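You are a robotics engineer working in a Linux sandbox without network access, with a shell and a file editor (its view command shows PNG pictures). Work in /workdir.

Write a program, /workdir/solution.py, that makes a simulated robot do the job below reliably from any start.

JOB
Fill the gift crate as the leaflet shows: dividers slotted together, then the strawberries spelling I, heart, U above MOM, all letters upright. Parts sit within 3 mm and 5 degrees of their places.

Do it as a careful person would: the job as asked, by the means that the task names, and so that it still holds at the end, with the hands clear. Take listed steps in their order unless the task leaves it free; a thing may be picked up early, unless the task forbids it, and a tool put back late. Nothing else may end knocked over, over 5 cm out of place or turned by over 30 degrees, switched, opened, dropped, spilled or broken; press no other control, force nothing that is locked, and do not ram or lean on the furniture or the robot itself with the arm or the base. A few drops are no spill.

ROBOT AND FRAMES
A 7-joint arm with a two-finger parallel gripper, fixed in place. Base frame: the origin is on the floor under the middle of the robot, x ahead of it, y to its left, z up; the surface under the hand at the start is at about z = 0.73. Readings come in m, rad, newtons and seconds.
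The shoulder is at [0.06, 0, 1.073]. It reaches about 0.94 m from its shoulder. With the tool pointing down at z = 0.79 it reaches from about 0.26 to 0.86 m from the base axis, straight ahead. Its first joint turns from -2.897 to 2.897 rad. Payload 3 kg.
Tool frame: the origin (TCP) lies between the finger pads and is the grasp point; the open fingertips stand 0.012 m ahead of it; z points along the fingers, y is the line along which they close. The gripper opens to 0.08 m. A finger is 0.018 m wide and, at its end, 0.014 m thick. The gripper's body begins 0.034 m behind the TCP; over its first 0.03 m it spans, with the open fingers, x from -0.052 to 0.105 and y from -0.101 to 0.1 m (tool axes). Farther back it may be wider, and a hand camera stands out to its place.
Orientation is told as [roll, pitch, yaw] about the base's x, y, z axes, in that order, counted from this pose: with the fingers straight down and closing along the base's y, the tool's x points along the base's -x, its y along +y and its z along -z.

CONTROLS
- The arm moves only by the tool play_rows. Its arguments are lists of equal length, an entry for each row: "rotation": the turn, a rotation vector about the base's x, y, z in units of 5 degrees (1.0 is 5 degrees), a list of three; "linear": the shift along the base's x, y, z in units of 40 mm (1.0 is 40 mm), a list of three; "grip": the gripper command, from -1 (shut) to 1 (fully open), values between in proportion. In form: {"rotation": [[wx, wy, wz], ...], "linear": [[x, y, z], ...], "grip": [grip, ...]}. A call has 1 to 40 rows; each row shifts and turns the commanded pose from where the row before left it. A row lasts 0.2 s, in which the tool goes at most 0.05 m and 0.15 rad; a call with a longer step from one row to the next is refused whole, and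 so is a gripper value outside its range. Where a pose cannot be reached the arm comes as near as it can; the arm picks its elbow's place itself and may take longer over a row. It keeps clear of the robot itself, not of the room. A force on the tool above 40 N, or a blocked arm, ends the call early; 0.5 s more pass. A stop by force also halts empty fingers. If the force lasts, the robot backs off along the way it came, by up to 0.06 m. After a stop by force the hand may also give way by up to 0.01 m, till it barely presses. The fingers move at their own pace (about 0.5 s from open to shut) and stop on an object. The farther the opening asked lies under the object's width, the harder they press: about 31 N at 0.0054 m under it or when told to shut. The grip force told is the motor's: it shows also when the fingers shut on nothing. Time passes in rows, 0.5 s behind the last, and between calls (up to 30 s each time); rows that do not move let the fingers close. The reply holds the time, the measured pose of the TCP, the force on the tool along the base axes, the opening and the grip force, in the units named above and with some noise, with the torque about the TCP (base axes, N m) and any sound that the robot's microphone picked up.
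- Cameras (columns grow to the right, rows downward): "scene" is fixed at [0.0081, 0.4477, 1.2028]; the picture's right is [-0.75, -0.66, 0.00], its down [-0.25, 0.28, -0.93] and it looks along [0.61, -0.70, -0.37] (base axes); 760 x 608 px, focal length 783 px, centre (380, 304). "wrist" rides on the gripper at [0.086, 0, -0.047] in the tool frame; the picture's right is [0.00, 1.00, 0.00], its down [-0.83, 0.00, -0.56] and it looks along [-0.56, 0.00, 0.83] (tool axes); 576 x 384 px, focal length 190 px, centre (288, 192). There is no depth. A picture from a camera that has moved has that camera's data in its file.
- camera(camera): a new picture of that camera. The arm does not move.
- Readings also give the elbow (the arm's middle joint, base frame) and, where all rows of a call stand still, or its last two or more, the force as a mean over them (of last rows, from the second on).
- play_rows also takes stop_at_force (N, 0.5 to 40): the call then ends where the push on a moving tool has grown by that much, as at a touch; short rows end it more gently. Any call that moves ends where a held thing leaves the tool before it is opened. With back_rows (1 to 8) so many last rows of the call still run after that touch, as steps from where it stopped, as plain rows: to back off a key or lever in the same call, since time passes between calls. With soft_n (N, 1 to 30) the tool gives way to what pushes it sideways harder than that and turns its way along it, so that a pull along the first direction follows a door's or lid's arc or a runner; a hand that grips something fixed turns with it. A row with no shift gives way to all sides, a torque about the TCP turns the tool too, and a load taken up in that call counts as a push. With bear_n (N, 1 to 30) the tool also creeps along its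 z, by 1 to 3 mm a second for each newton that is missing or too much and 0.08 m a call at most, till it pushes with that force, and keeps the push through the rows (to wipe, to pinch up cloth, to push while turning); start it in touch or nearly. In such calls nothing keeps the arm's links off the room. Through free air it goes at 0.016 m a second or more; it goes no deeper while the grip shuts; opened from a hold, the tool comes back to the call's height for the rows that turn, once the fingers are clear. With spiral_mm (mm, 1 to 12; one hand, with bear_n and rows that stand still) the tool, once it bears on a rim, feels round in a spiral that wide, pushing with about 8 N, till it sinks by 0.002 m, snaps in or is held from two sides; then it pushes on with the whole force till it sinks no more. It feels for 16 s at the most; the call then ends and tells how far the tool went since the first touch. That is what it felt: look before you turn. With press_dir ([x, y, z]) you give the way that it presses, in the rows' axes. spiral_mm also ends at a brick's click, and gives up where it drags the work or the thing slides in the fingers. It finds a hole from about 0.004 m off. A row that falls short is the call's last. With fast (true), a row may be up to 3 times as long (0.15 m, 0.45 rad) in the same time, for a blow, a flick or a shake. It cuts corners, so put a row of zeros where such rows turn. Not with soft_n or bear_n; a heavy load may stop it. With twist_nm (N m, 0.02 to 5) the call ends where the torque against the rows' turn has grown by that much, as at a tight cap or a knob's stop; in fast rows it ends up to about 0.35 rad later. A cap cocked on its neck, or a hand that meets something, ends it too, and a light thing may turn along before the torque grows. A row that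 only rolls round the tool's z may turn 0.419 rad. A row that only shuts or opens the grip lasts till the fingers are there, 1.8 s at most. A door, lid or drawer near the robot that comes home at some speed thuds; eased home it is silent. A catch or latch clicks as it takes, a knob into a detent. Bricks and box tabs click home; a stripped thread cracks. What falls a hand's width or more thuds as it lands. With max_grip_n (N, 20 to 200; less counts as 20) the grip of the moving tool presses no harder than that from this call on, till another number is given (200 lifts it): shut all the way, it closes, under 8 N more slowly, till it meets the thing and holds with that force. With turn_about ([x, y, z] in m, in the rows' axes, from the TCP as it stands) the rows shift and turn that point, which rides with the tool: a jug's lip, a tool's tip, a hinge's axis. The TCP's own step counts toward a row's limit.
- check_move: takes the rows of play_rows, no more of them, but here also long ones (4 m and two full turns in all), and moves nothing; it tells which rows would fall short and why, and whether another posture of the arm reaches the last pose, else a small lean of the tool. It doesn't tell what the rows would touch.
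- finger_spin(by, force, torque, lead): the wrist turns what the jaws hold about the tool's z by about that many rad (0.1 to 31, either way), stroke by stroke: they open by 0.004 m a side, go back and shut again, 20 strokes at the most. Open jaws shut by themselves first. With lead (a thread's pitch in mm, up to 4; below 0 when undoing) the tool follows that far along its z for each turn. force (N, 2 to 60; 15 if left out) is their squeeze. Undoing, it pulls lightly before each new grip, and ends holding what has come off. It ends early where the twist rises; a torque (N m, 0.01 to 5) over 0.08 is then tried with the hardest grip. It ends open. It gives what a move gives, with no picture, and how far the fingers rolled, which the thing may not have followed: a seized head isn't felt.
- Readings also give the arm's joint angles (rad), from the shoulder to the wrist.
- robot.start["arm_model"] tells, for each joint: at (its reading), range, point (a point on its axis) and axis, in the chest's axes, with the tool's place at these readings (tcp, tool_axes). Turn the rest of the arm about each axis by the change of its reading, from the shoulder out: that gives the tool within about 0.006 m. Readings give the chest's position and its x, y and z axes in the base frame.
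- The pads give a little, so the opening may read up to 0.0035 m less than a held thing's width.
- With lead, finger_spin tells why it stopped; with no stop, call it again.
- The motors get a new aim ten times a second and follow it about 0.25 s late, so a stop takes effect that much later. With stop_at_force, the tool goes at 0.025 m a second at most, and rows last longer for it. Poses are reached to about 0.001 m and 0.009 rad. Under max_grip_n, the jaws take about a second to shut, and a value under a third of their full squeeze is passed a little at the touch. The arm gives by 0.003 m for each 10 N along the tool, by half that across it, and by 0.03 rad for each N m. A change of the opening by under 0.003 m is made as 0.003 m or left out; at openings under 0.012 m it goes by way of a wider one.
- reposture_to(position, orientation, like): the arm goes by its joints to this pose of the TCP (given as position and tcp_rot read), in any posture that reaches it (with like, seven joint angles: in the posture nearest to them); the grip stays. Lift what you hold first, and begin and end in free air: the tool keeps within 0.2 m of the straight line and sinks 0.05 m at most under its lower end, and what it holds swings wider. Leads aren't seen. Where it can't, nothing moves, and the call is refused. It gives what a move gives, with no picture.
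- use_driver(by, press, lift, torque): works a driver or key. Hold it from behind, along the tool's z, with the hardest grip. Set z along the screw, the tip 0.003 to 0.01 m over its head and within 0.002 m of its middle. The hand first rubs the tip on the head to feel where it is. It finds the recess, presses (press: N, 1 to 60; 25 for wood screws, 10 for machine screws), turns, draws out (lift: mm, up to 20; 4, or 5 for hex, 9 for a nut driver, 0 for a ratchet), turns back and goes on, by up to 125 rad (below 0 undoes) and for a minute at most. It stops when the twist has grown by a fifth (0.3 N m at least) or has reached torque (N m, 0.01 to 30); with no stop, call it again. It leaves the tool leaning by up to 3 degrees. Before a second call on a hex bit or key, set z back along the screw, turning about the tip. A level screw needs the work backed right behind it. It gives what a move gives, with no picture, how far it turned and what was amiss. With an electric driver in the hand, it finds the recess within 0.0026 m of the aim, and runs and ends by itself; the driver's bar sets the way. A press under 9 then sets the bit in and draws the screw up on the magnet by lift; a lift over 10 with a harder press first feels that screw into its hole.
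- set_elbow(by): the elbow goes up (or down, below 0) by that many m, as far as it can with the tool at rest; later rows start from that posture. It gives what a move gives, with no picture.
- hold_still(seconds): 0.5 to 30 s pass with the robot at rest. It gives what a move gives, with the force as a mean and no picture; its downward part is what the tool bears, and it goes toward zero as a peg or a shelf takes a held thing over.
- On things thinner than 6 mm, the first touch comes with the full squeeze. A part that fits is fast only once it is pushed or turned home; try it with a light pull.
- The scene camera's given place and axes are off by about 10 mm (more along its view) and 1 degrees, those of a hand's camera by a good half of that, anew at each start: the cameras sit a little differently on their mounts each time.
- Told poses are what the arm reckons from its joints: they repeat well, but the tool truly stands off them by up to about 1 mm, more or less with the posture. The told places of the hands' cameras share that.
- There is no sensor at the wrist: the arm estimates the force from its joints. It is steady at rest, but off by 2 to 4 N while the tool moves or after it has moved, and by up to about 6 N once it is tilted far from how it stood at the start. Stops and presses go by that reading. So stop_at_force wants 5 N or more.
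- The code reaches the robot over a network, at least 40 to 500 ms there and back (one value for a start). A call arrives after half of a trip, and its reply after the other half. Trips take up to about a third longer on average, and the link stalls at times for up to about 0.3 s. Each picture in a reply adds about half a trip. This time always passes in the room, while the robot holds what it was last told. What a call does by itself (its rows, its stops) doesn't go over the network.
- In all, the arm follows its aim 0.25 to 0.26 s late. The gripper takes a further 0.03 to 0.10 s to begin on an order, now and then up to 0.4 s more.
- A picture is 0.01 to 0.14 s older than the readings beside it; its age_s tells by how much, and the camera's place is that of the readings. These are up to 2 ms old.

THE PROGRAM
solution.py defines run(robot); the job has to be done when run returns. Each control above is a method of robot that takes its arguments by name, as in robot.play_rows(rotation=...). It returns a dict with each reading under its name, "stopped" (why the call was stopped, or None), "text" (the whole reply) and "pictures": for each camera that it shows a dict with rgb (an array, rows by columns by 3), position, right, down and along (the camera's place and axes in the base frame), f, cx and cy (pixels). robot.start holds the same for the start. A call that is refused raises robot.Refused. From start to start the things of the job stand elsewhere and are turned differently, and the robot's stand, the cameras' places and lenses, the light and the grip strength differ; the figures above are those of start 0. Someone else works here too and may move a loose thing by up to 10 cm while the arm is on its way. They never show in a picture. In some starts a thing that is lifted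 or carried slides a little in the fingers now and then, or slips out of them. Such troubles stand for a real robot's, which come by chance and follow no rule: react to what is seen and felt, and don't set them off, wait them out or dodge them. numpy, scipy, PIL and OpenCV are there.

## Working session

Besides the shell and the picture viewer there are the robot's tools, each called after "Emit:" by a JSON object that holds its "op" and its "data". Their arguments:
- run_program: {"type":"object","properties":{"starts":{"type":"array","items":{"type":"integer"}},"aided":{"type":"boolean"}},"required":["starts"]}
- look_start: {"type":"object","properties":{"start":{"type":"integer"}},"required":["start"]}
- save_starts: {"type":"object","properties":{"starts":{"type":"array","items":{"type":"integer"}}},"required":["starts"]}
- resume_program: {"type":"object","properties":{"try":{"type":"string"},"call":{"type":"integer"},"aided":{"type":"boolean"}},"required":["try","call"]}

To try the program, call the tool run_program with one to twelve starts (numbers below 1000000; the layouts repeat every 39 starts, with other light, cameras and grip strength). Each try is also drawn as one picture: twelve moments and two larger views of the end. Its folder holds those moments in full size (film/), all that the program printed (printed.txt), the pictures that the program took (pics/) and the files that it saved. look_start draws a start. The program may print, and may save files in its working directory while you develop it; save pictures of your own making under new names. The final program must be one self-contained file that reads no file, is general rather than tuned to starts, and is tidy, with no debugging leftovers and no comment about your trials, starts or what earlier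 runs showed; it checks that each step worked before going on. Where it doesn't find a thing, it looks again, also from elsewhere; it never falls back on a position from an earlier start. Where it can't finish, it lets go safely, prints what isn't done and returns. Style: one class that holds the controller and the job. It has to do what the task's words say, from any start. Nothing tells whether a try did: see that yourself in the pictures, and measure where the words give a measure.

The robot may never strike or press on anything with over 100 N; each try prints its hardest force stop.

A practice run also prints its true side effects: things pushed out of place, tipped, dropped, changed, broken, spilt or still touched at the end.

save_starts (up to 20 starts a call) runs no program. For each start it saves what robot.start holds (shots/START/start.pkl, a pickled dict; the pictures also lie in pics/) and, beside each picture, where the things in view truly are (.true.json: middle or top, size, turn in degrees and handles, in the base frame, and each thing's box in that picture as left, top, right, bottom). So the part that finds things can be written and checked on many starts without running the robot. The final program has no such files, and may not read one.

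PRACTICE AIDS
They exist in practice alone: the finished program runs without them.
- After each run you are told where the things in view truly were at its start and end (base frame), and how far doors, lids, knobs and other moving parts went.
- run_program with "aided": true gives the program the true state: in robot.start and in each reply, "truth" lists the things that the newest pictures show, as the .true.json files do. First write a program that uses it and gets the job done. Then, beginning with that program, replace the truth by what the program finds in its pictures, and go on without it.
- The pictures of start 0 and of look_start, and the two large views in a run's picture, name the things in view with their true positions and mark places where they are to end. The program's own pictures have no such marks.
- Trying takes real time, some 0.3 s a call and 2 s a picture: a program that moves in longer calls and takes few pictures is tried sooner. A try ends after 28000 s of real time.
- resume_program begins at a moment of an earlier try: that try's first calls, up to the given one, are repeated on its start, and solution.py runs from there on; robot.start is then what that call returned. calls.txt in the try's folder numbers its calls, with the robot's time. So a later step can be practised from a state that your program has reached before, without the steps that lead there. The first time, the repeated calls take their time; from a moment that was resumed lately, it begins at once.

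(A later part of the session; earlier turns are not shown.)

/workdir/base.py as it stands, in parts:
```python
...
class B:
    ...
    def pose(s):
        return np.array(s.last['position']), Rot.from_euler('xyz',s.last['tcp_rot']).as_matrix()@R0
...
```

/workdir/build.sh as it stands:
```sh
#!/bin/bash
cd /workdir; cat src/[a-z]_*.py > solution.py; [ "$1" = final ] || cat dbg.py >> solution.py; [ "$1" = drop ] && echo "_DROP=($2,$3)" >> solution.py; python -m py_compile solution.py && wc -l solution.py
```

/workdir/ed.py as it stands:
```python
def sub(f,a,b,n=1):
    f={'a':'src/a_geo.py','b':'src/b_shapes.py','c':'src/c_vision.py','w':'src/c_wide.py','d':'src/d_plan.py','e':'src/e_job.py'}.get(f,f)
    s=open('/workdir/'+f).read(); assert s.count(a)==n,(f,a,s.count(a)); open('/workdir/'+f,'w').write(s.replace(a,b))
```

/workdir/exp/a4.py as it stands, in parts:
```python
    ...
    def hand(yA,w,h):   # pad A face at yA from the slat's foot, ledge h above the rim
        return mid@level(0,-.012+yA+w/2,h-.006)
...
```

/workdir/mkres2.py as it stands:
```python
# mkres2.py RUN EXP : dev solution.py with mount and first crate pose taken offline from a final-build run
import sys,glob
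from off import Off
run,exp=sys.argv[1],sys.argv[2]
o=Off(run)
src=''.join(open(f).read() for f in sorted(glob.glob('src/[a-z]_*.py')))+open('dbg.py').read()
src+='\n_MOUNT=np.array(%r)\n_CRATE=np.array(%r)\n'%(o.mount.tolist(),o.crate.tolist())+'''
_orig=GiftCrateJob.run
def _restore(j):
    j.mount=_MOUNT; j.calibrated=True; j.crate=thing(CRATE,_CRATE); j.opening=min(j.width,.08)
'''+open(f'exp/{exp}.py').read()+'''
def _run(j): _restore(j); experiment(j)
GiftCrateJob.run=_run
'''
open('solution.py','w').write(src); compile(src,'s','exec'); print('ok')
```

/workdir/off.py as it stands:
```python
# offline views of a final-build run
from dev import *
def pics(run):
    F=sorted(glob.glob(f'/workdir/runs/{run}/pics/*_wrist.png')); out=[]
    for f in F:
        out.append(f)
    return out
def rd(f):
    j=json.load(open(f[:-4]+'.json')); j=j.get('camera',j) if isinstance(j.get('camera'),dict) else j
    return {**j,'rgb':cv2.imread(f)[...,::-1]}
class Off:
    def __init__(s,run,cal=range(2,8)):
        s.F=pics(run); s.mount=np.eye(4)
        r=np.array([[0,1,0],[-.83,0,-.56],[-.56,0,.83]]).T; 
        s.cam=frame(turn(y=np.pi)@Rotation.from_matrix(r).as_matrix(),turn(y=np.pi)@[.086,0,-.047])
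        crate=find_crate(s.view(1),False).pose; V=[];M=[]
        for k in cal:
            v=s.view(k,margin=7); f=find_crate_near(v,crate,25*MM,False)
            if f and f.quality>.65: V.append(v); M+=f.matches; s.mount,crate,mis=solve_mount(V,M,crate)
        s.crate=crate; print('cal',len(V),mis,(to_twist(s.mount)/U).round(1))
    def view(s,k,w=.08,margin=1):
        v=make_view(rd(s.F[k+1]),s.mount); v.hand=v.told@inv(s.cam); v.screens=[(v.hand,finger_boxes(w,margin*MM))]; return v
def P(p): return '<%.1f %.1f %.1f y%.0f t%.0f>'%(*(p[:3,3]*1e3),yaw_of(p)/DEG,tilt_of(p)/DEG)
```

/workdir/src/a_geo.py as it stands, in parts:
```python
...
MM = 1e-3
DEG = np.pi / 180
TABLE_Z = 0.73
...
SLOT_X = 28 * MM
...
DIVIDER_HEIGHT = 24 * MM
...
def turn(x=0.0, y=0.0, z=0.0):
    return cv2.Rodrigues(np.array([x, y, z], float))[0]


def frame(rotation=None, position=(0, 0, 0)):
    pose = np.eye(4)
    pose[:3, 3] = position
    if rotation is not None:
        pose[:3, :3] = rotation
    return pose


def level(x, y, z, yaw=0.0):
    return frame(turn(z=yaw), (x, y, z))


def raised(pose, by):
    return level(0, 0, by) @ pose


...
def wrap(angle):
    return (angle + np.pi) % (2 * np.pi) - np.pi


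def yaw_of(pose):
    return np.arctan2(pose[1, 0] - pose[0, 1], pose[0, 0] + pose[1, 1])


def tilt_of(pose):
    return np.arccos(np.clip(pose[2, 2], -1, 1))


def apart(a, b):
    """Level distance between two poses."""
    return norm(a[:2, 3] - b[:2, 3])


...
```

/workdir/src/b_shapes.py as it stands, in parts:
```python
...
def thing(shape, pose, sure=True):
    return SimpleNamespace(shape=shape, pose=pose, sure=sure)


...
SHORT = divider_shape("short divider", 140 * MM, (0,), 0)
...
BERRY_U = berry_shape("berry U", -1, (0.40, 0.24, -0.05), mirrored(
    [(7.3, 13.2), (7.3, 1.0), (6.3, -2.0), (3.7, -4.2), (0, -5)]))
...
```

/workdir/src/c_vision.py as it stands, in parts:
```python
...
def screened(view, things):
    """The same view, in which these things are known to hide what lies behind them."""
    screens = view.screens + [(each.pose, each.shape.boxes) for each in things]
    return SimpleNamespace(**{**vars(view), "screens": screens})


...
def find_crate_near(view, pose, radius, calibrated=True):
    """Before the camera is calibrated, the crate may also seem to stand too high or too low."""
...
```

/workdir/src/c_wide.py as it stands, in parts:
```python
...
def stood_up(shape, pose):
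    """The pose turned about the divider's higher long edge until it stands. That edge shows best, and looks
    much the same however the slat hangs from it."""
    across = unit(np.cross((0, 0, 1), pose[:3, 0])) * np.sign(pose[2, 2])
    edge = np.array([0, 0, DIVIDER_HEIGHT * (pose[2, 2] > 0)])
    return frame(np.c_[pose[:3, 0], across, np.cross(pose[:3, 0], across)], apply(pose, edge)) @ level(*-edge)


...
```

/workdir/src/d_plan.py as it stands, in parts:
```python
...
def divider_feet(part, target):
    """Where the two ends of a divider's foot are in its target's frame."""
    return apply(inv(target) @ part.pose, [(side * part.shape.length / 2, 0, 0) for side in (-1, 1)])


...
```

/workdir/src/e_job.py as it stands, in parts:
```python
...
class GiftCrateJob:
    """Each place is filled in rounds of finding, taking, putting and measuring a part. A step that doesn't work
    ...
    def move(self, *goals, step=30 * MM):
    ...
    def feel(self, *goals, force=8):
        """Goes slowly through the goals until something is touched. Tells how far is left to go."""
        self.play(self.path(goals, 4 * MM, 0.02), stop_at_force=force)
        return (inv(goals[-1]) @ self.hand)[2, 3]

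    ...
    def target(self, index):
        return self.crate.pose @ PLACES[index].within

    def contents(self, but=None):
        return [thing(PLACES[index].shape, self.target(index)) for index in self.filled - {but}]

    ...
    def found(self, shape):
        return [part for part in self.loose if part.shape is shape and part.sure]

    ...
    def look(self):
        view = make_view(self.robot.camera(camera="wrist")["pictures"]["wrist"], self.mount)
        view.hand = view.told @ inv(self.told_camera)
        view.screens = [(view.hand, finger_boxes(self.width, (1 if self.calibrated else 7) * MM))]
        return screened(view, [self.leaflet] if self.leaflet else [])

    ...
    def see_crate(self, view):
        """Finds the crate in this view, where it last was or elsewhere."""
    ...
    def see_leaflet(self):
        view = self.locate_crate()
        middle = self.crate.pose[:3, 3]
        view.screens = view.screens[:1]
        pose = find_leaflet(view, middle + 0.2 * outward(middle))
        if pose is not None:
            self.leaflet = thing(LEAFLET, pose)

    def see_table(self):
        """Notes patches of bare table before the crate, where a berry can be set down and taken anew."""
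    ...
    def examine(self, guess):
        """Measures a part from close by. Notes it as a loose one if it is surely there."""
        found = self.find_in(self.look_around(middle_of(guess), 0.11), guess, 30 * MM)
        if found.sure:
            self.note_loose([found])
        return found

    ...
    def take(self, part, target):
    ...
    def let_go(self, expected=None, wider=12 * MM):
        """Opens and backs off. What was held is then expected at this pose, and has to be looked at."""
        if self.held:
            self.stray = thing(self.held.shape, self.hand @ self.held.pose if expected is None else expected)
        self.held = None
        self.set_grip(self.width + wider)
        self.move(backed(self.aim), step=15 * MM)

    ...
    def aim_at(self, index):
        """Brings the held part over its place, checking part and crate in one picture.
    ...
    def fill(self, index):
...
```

View /workdir/v/a.png

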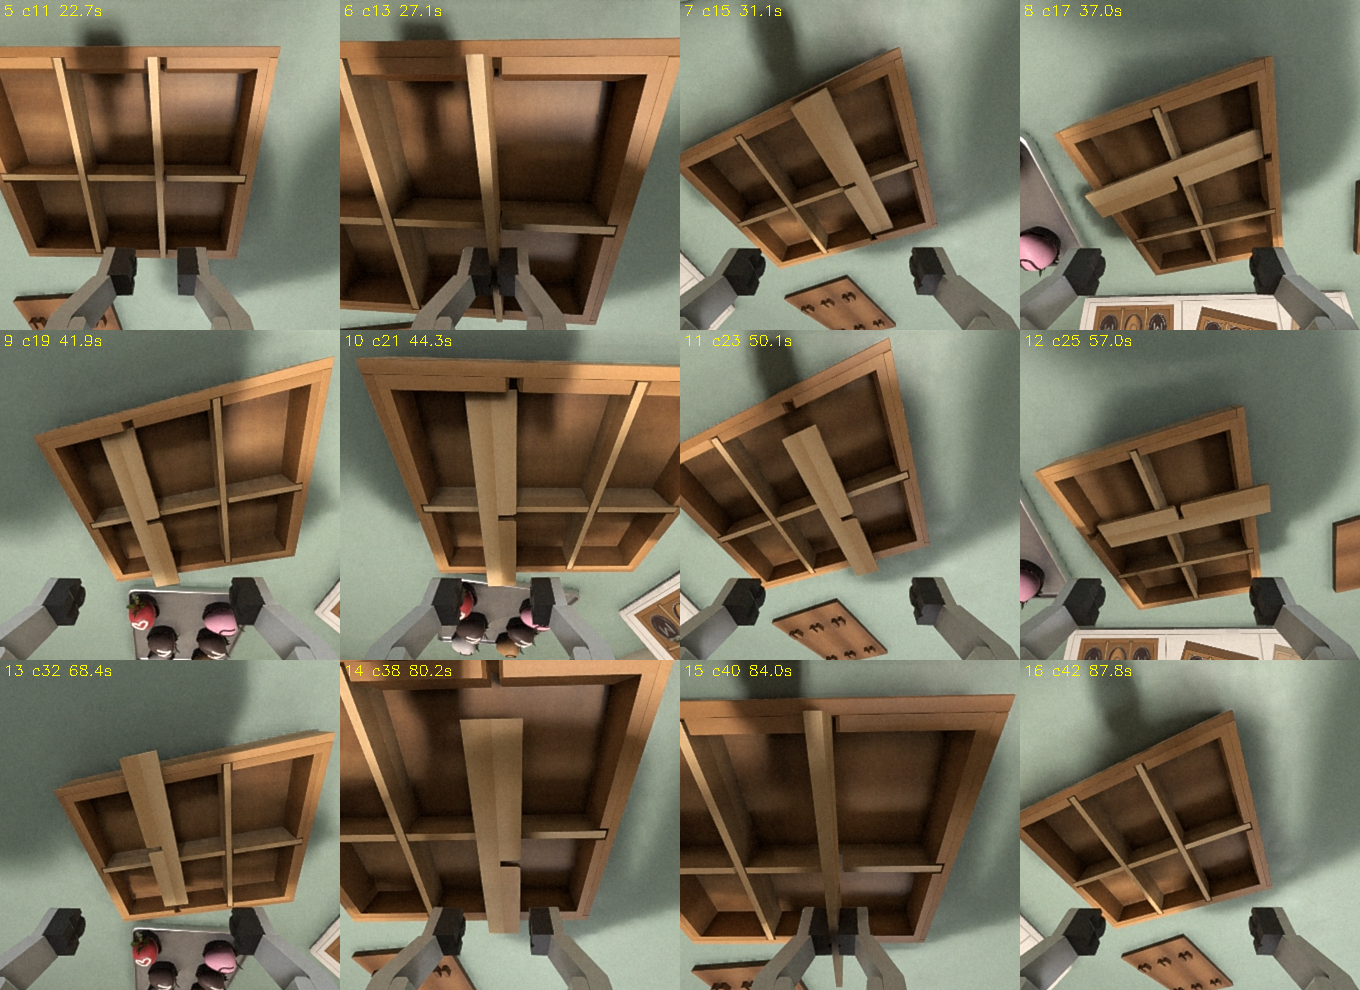

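```bash
cd /workdir && cat > exp/s3.py <<'E'
def pull(j,amp,yaw):
    start=j.aim; n=8
    j.move(*[raised(start@frame(turn(x=(-1)**k*amp*DEG*(k<n))@turn(z=(-1)**(k//2)*yaw*DEG*(k<n))),k*3.3*MM) for k in range(1,n+1)],step=1.3*MM)
    v=j.look(); before=j.crate.pose
    f=find_crate_near(screened(v,[thing(SHORT,v.hand@j.held.pose)]+j.contents()),before,12*MM,False)
    print('amp',amp,yaw,'crate z %.1f t%.1f shift %.1f q%.2f'%((f.pose[2,3]-TABLE_Z)*1e3,tilt_of(f.pose)/DEG,norm((f.pose-before)[:2,3])*1e3,f.quality))
    if f.pose[2,3]-TABLE_Z>3*MM:
        j.feel(start); j.let_go(); raise RuntimeError('hung')
def wedge(j,index,side):
    seat=j.aim_at(index)@j.held.pose; half=.07
    steps=[seat@frame(turn(y=side*rise*MM/(2*half)),(side*(half+shift*MM),0,lift*MM))@level(-side*half,0,0)@inv(j.held.pose) for shift,lift,rise in ((-2.5,29,22),(-2.5,15,22),(-2.5,3,22))]
    j.move(steps[0]); j.feel(*steps[1:],force=10); j.let_go()
def experiment(j):
    j.crate.pose=level(.5449,.4078,.73,63*DEG); j.see_leaflet(); j.see_table()
    j.filled={0,1} if apart(j.target(1),level(.558,.433,.736))<.03 else {0,2}
    k=({1,2}-j.filled).pop(); j.stray=thing(SHORT,raised(j.target(k),8*MM))
    for n,(amp,yaw) in enumerate([(2.5,0),(0,0),(2.5,0),(0,0),(2.5,0),(0,0),(2.5,0),(0,0),(2.5,0),(2.5,0)]):
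        GiftCrateJob.draw_out=lambda s: pull(s,amp,yaw)
        try:
            p=j.examine(j.stray); j.stray=None; print(n,(divider_feet(p,j.target(k))*1e3).round().tolist(),end=' ')
            j.take(p,j.target(k)); wedge(j,k,(1,1,-1,-1)[n%4])
        except RuntimeError as e: print(e)
        if not j.stray: break
E
python mkres2.py 061_start213 s3
```

```text
cal 6 0.3660016498349756 [ 8.6  3.2 -5.7 -0.2 -0.5  0.5]
ok
```

Emit:
{"op": "resume_program", "data": {"try": "061_start213", "call": 80}}

```text
start 213: the program ran to its end; ended at 566 s after 201 calls; force stops 0; side effects: none; picture: runs/069_start213/film.png
truly, at the start (base frame, m): gift crate middle [0.544, 0.403, 0.745], turned 64.0 degrees; long divider middle [0.368, 0.645, 0.75], turned -21.0 degrees; short divider middle [0.339, 0.57, 0.75], turned -21.0 degrees; short divider middle [0.353, 0.607, 0.75], turned -21.0 degrees; white letter strawberry middle [0.76, 0.172, 0.753], turned -30.0 degrees; red heart strawberry middle [0.633, 0.256, 0.753], turned 67.0 degrees; pink letter strawberry middle [0.716, 0.327, 0.752], turned -36.0 degrees; brown letter strawberry middle [0.767, 0.278, 0.753], turned -56.0 degrees; beige letter strawberry middle [0.816, 0.229, 0.753], turned -22.0 degrees; brown letter strawberry middle [0.71, 0.221, 0.753], turned -39.0 degrees; baking tray middle [0.737, 0.248, 0.735], turned -44.0 degrees
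truly, at the end (base frame, m): gift crate middle [0.55, 0.417, 0.745], turned 61.0 degrees; long divider middle [0.551, 0.417, 0.748], turned -119.0 degrees; short divider middle [0.565, 0.442, 0.748], turned -29.0 degrees; short divider middle [0.537, 0.393, 0.76], turned -29.0 degrees; white letter strawberry middle [0.76, 0.172, 0.753], turned -30.0 degrees; red heart strawberry middle [0.633, 0.256, 0.753], turned 67.0 degrees; pink letter strawberry middle [0.716, 0.327, 0.752], turned -36.0 degrees; brown letter strawberry middle [0.767, 0.278, 0.753], turned -56.0 degrees; brown letter strawberry middle [0.71, 0.221, 0.753], turned -39.0 degrees; baking tray middle [0.737, 0.248, 0.735], turned -44.0 degrees; divider rack middle [0.354, 0.609, 0.738], turned -21.0 degrees; crate leaflet middle [0.731, 0.643, 0.863], turned -44.0 degrees
0 [[-68.0, 0.0, 4.0], [70.0, 2.0, 25.0]] amp 2.5 0 crate z 22.0 t3.1 shift 0.6 q0.87
hung
1 [[-70.0, 0.0, 0.0], [70.0, -0.0, 0.0]] amp 0 0 crate z -0.1 t0.0 shift 0.1 q0.92
2 [[-71.0, 1.0, 24.0], [67.0, -0.0, 3.0]] amp 2.5 0 crate z 0.0 t0.1 shift 0.9 q0.94
3 [[-68.0, 0.0, 3.0], [71.0, 0.0, 23.0]] amp 0 0 crate z -0.2 t0.1 shift 0.5 q0.91
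4 [[-67.0, -0.0, 1.0], [71.0, 0.0, 24.0]] amp 2.5 0 crate z -0.5 t0.1 shift 0.6 q0.89
5 [[-71.0, 0.0, 24.0], [67.0, 0.0, 1.0]] amp 0 0 crate z -0.1 t0.1 shift 1.0 q0.90
6 [[-71.0, 1.0, 25.0], [66.0, -0.0, 1.0]] amp 2.5 0 crate z -0.2 t0.0 shift 0.5 q0.92
7 [[-67.0, 0.0, 1.0], [71.0, 1.0, 25.0]] amp 0 0 crate z -0.1 t0.1 shift 0.4 q0.90
8 [[-67.0, 0.0, 1.0], [71.0, 1.0, 24.0]] amp 2.5 0 crate z -0.4 t0.1 shift 0.9 q0.91
9 [[-72.0, 1.0, 24.0], [66.0, 0.0, 1.0]] amp 2.5 0 crate z -0.2 t0.1 shift 0.6 q0.92
calls 201 pics 61 cpu 36
```

```bash
cd /workdir && cat > p67.py <<'E'
from ed import sub
sub('e','''        """Pulls the held divider out of the crate. It leans towards the crate's middle meanwhile, which keeps
        the heavier side on the table; hanging by one side, the crate would lock on to it."""
        start = self.aim
        inward = np.clip((inv(start) @ self.crate.pose)[1, 3] / SLOT_X, -1, 1)
        leaning = start @ frame(turn(x=-3 * DEG * inward))
        self.move(leaning, raised(leaning, DIVIDER_HEIGHT), step=3 * MM)
        if not self.see_crate(self.look()):
''','''        """Pulls the held divider out of the crate, rocking it so that it works loose if it is wedged."""
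        start, rolls = self.aim, (-2.5, 2.5, -2.5, 2.5, -2.5, 2.5, -2.5, 0)
        self.move(*(raised(start @ frame(turn(x=roll * DEG)), 3.3 * MM * count) for count, roll in enumerate(rolls, 1)),
                  step=1.3 * MM)
        if not any(self.see_crate(self.look()) for _ in range(2)):
''')
E
PYTHONPATH=. python p67.py
cat > exp/s4.py <<'E'
def experiment(j):
    j.filled={0,1,2,3,4}
    if abs(wrap(yaw_of(j.crate.pose)+12*DEG))>np.pi/2: j.crate.pose=j.crate.pose@level(0,0,0,np.pi)
    j.see_leaflet(); j.see_table()
    j.stray=thing(BERRY_U,j.target(5)); print(j.fill(5)); _orig(j)
E
python mkres2.py 061_start218 s4; sed -n 147,150p runs/061_start218/calls.txt
```

```text
cal 6 0.39914185082802695 [ 0.6  4.   3.3 -0.3 -0.3 -0.3]
ok
147 328.2 s camera
148 332.1 s play_rows
149 332.3 s camera
150 350.1 s play_rows
```

Emit:
{"op": "resume_program", "data": {"try": "061_start218", "call": 149}}

```text
start 218: the program ran to its end; ended at 685 s after 169 calls; force stops 0; side effects: none; picture: runs/070_start218/film.png
truly, at the start (base frame, m): gift crate middle [0.57, -0.15, 0.745], turned -12.0 degrees; long divider middle [0.661, 0.095, 0.75], turned -90.0 degrees; short divider middle [0.581, 0.095, 0.75], turned -90.0 degrees; short divider middle [0.621, 0.095, 0.75], turned -90.0 degrees; white letter strawberry middle [0.512, -0.408, 0.749], turned -154.0 degrees; red heart strawberry middle [0.607, -0.335, 0.753], turned -107.0 degrees; pink letter strawberry middle [0.687, -0.329, 0.752], turned -79.0 degrees; brown letter strawberry middle [0.691, -0.4, 0.753], turned -99.0 degrees; beige letter strawberry middle [0.719, -0.474, 0.753], turned -66.0 degrees; brown letter strawberry middle [0.623, -0.442, 0.753], turned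 -168.0 degrees; baking tray middle [0.65, -0.402, 0.735], turned -87.0 degrees
truly, at the end (base frame, m): gift crate middle [0.567, -0.144, 0.745], turned -12.0 degrees; long divider middle [0.567, -0.144, 0.748], turned 168.0 degrees; short divider middle [0.539, -0.138, 0.748], turned -102.0 degrees; short divider middle [0.594, -0.15, 0.748], turned -102.0 degrees; white letter strawberry middle [0.52, -0.098, 0.755], turned -11.0 degrees; red heart strawberry middle [0.574, -0.109, 0.755], turned -11.0 degrees; pink letter strawberry middle [0.628, -0.121, 0.754], turned -12.0 degrees; brown letter strawberry middle [0.506, -0.164, 0.755], turned -12.0 degrees; beige letter strawberry middle [0.56, -0.176, 0.755], turned -12.0 degrees; brown letter strawberry middle [0.615, -0.188, 0.755], turned -13.0 degrees; divider rack middle [0.619, 0.095, 0.738], turned -91.0 degrees; baking tray middle [0.65, -0.402, 0.735], turned -87.0 degrees; crate leaflet middle [0.889, -0.148, 0.863], turned -87.0 degrees
True
berry M: it slipped out of the fingers
The crate is filled.
calls 169 pics 50 cpu 36
```

Emit:
{"op": "resume_program", "data": {"try": "061_start218", "call": 165}}

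```text
start 218: the program ran to its end; ended at 770 s after 173 calls; force stops 0; side effects: none; picture: runs/071_start218/film.png
truly, at the start (base frame, m): gift crate middle [0.57, -0.15, 0.745], turned -12.0 degrees; long divider middle [0.661, 0.095, 0.75], turned -90.0 degrees; short divider middle [0.581, 0.095, 0.75], turned -90.0 degrees; short divider middle [0.621, 0.095, 0.75], turned -90.0 degrees; white letter strawberry middle [0.512, -0.408, 0.749], turned -154.0 degrees; red heart strawberry middle [0.607, -0.335, 0.753], turned -107.0 degrees; pink letter strawberry middle [0.687, -0.329, 0.752], turned -79.0 degrees; brown letter strawberry middle [0.691, -0.4, 0.753], turned -99.0 degrees; beige letter strawberry middle [0.719, -0.474, 0.753], turned -66.0 degrees; brown letter strawberry middle [0.623, -0.442, 0.753], turned -168.0 degrees; baking tray middle [0.65, -0.402, 0.735], turned -87.0 degrees
truly, at the end (base frame, m): gift crate middle [0.611, -0.176, 0.745], turned 36.0 degrees; long divider middle [0.61, -0.177, 0.748], turned -144.0 degrees; short divider middle [0.588, -0.193, 0.748], turned -54.0 degrees; short divider middle [0.633, -0.16, 0.748], turned -54.0 degrees; white letter strawberry middle [0.545, -0.181, 0.755], turned 38.0 degrees; red heart strawberry middle [0.59, -0.149, 0.755], turned 36.0 degrees; pink letter strawberry middle [0.634, -0.115, 0.754], turned 37.0 degrees; brown letter strawberry middle [0.585, -0.236, 0.755], turned 37.0 degrees; beige letter strawberry middle [0.63, -0.203, 0.755], turned 37.0 degrees; brown letter strawberry middle [0.675, -0.17, 0.755], turned 36.0 degrees; crate leaflet middle [0.889, -0.148, 0.863], turned -87.0 degrees; baking tray middle [0.65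, -0.404, 0.735], turned -86.0 degrees; divider rack middle [0.619, 0.095, 0.738], turned -91.0 degrees
berry U: it slipped out of the fingers
berry U: it slipped out of the fingers
True
The crate is filled.
calls 173 pics 53 cpu 61
```

```bash
cd /workdir && grep -o "True crate<[^>]*>" runs/071_start218/trace.txt | uniq | head -14; grep -n "take(\|nudge(\|park(\|drag(\|set_berry(" runs/071_start218/trace.txt | cut -c1-140 | head -14; ./build.sh final; python lint.py | grep -v shadows; awk 'length>120' solution.py
```

```text
True crate<597.5 -184.5 729.6 y29.3 t0.0>
True crate<597.4 -183.7 729.6 y29.3 t0.0>
True crate<609.7 -176.6 729.6 y35.9 t0.0>
True crate<609.4 -176.3 729.6 y35.9 t0.0>
True crate<609.6 -176.4 729.5 y35.9 t0.0>
True crate<610.3 -176.6 729.9 y35.9 t0.1>
True crate<610.5 -176.7 729.7 y35.9 t0.0>
True crate<609.8 -176.5 729.9 y35.9 t0.1>
True crate<610.4 -176.3 729.7 y35.9 t0.1>
True crate<610.1 -176.3 729.6 y35.9 t0.0>
True crate<609.7 -176.4 729.8 y35.9 t0.1>
True crate<610.0 -176.2 729.5 y35.9 t0.1>
True crate<610.1 -176.8 729.4 y35.9 t0.1>
True crate<609.8 -176.5 729.6 y35.9 t0.0>
27:  take(berry U<629.7 -129.8 735.8 y-75.7 t0.1> q0.83, <629.6 -126.7 735.8 y29.3 t0.1>)
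43:  set_berry(5)
62:  take(berry U<637.8 -119.7 734.8 y-69.2 t2.8> q0.82, <629.6 -126.7 735.8 y29.3 t0.1>)
94:  take(berry U<637.4 -119.3 735.7 y-72.5 t3.7> q0.85, <629.6 -126.7 735.8 y29.3 t0.1>)
110:  set_berry(5)
154:    take(berry M<687.8 -401.9 733.3 y-99.8 t1.7> q0.79, <584.2 -236.7 735.6 y35.9 t0.0>)
170:    set_berry(6)
203:    take(berry O<718.6 -483.0 730.9 y-65.1 t0.7> q0.88, <630.4 -204.2 735.6 y35.9 t0.1>)
219:    set_berry(7)
248:    nudge(berry O<636.7 -206.8 735.7 y51.0 t0.1> q0.79, 7)
285:    take(berry M<621.2 -445.2 732.9 y-169.0 t0.2> q0.86, <675.5 -171.1 735.7 y35.9 t0.1>)
301:    set_berry(8)
370:    nudge(berry heart<587.5 -151.2 735.6 y36.3 t0.0> q0.78, 4)
2074 solution.py
unused method __init__
unused fn run
unused local stood_up shape
```

```bash
cd /workdir && cat > p68.py <<'E'
from ed import sub
sub('w','def stood_up(shape, pose):','def stood_up(pose):')
sub('w','stood_up(shape, found.pose)','stood_up(found.pose)')
E
PYTHONPATH=. python p68.py; ./build.sh final; python lint.py | grep -v shadows; ls runs/061_start213 runs/061_start213/film; python -c "
import cv2; print(cv2.imread('runs/061_start213/film.png').shape)"
```

```text
2074 solution.py
unused method __init__
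unused fn run
runs/061_start213:
calls.txt
film
film.png
pics
printed.txt
solution.py

runs/061_start213/film:
00_0s.png
01_37s.png
02_68s.png
03_96s.png
04_122s.png
05_160s.png
06_223s.png
07_281s.png
08_353s.png
09_441s.png
10_578s.png
11_690s.png
(1000, 1280, 3)
```

View /workdir/runs/061_start213/film.png

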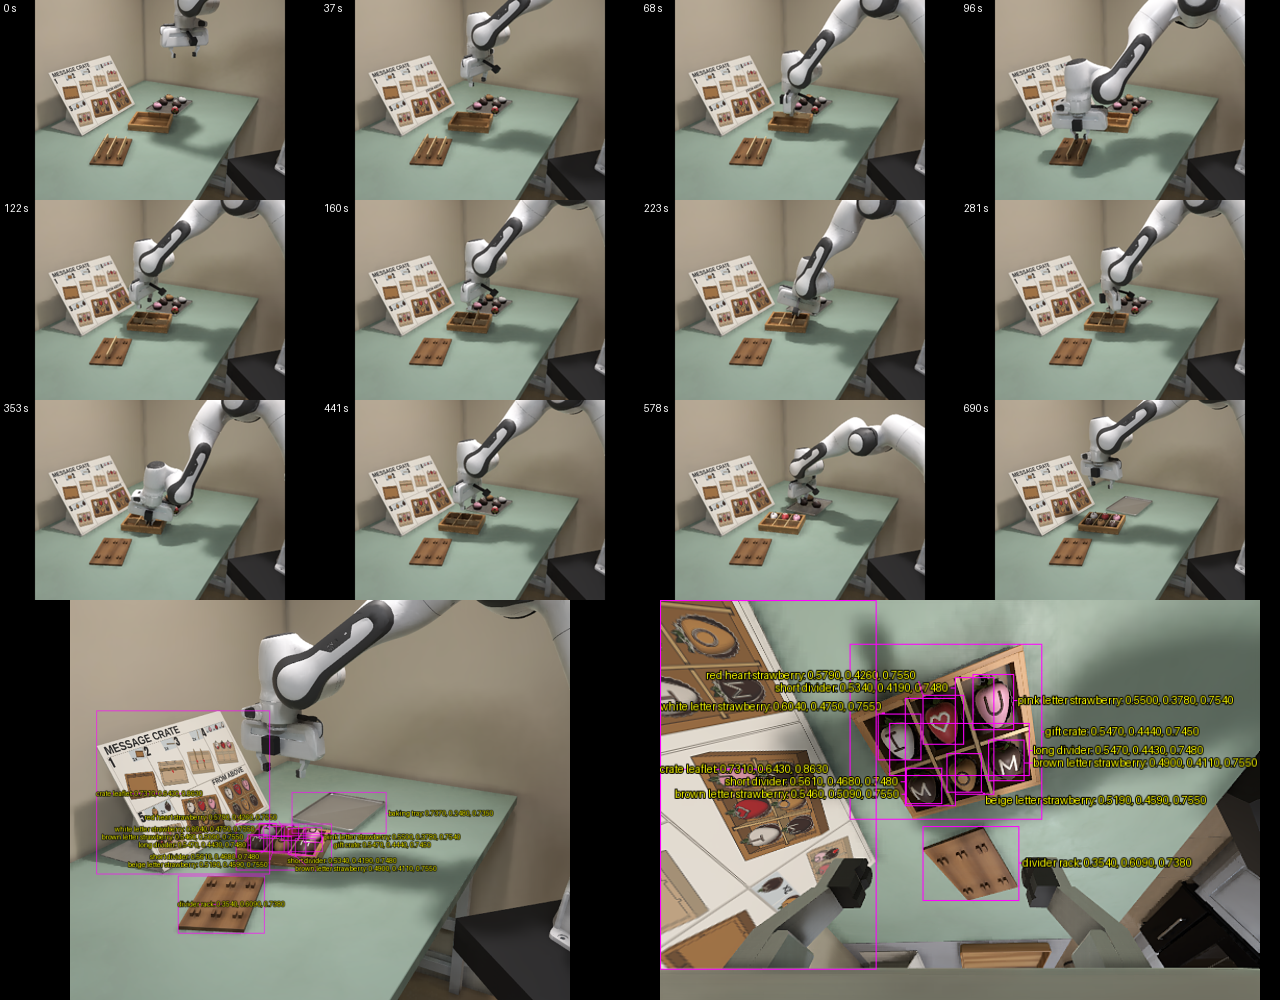

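```bash
cd /workdir && cp solution.py old/solution_final3.py && cp -r src old/src_072 && md5sum solution.py && cat meas.py
```

```text
99f113e6802072f1d80affa6fd69618d  solution.py
# lines: start, then x y yaw (mm, deg) for crate, long, short, short, I, heart, U, M, O, M
import sys,numpy as np
for l in sys.stdin:
    v=[float(x) for x in l.split()]
    if not v: continue
    s=int(v[0]); P=np.array(v[1:]).reshape(10,3); c=P[0]; wr=lambda a,p=360:(a+p/2)%p-p/2
    yaw=c[2]+(180 if abs(wr(P[4,2]-c[2]))>90 else 0); a=np.radians(yaw); R=np.array([[np.cos(a),-np.sin(a)],[np.sin(a),np.cos(a)]])
    L=(P[1:,:2]-c[:2])@R
    want=np.array([[0,0],[28*np.sign(L[1,0]),0],[-28*np.sign(L[1,0]),0],[-56,35],[0,35],[56,35],[56*np.sign(L[6,0]),-33],[0,-33],[-56*np.sign(L[6,0]),-33]])
    d=np.linalg.norm(L-want,axis=1); t=np.abs(np.r_[wr(P[1,2]-yaw,180),wr(P[2:4,2]-yaw-90,180),wr(P[4:,2]-yaw)])
    print(s,'OK ' if d.max()<=3 and t.max()<=5 else 'BAD','max %.1f mm %.0f deg'%(d.max(),t.max()),' '.join('%.0f,%.0f'%tuple(x) for x in L-want))
```

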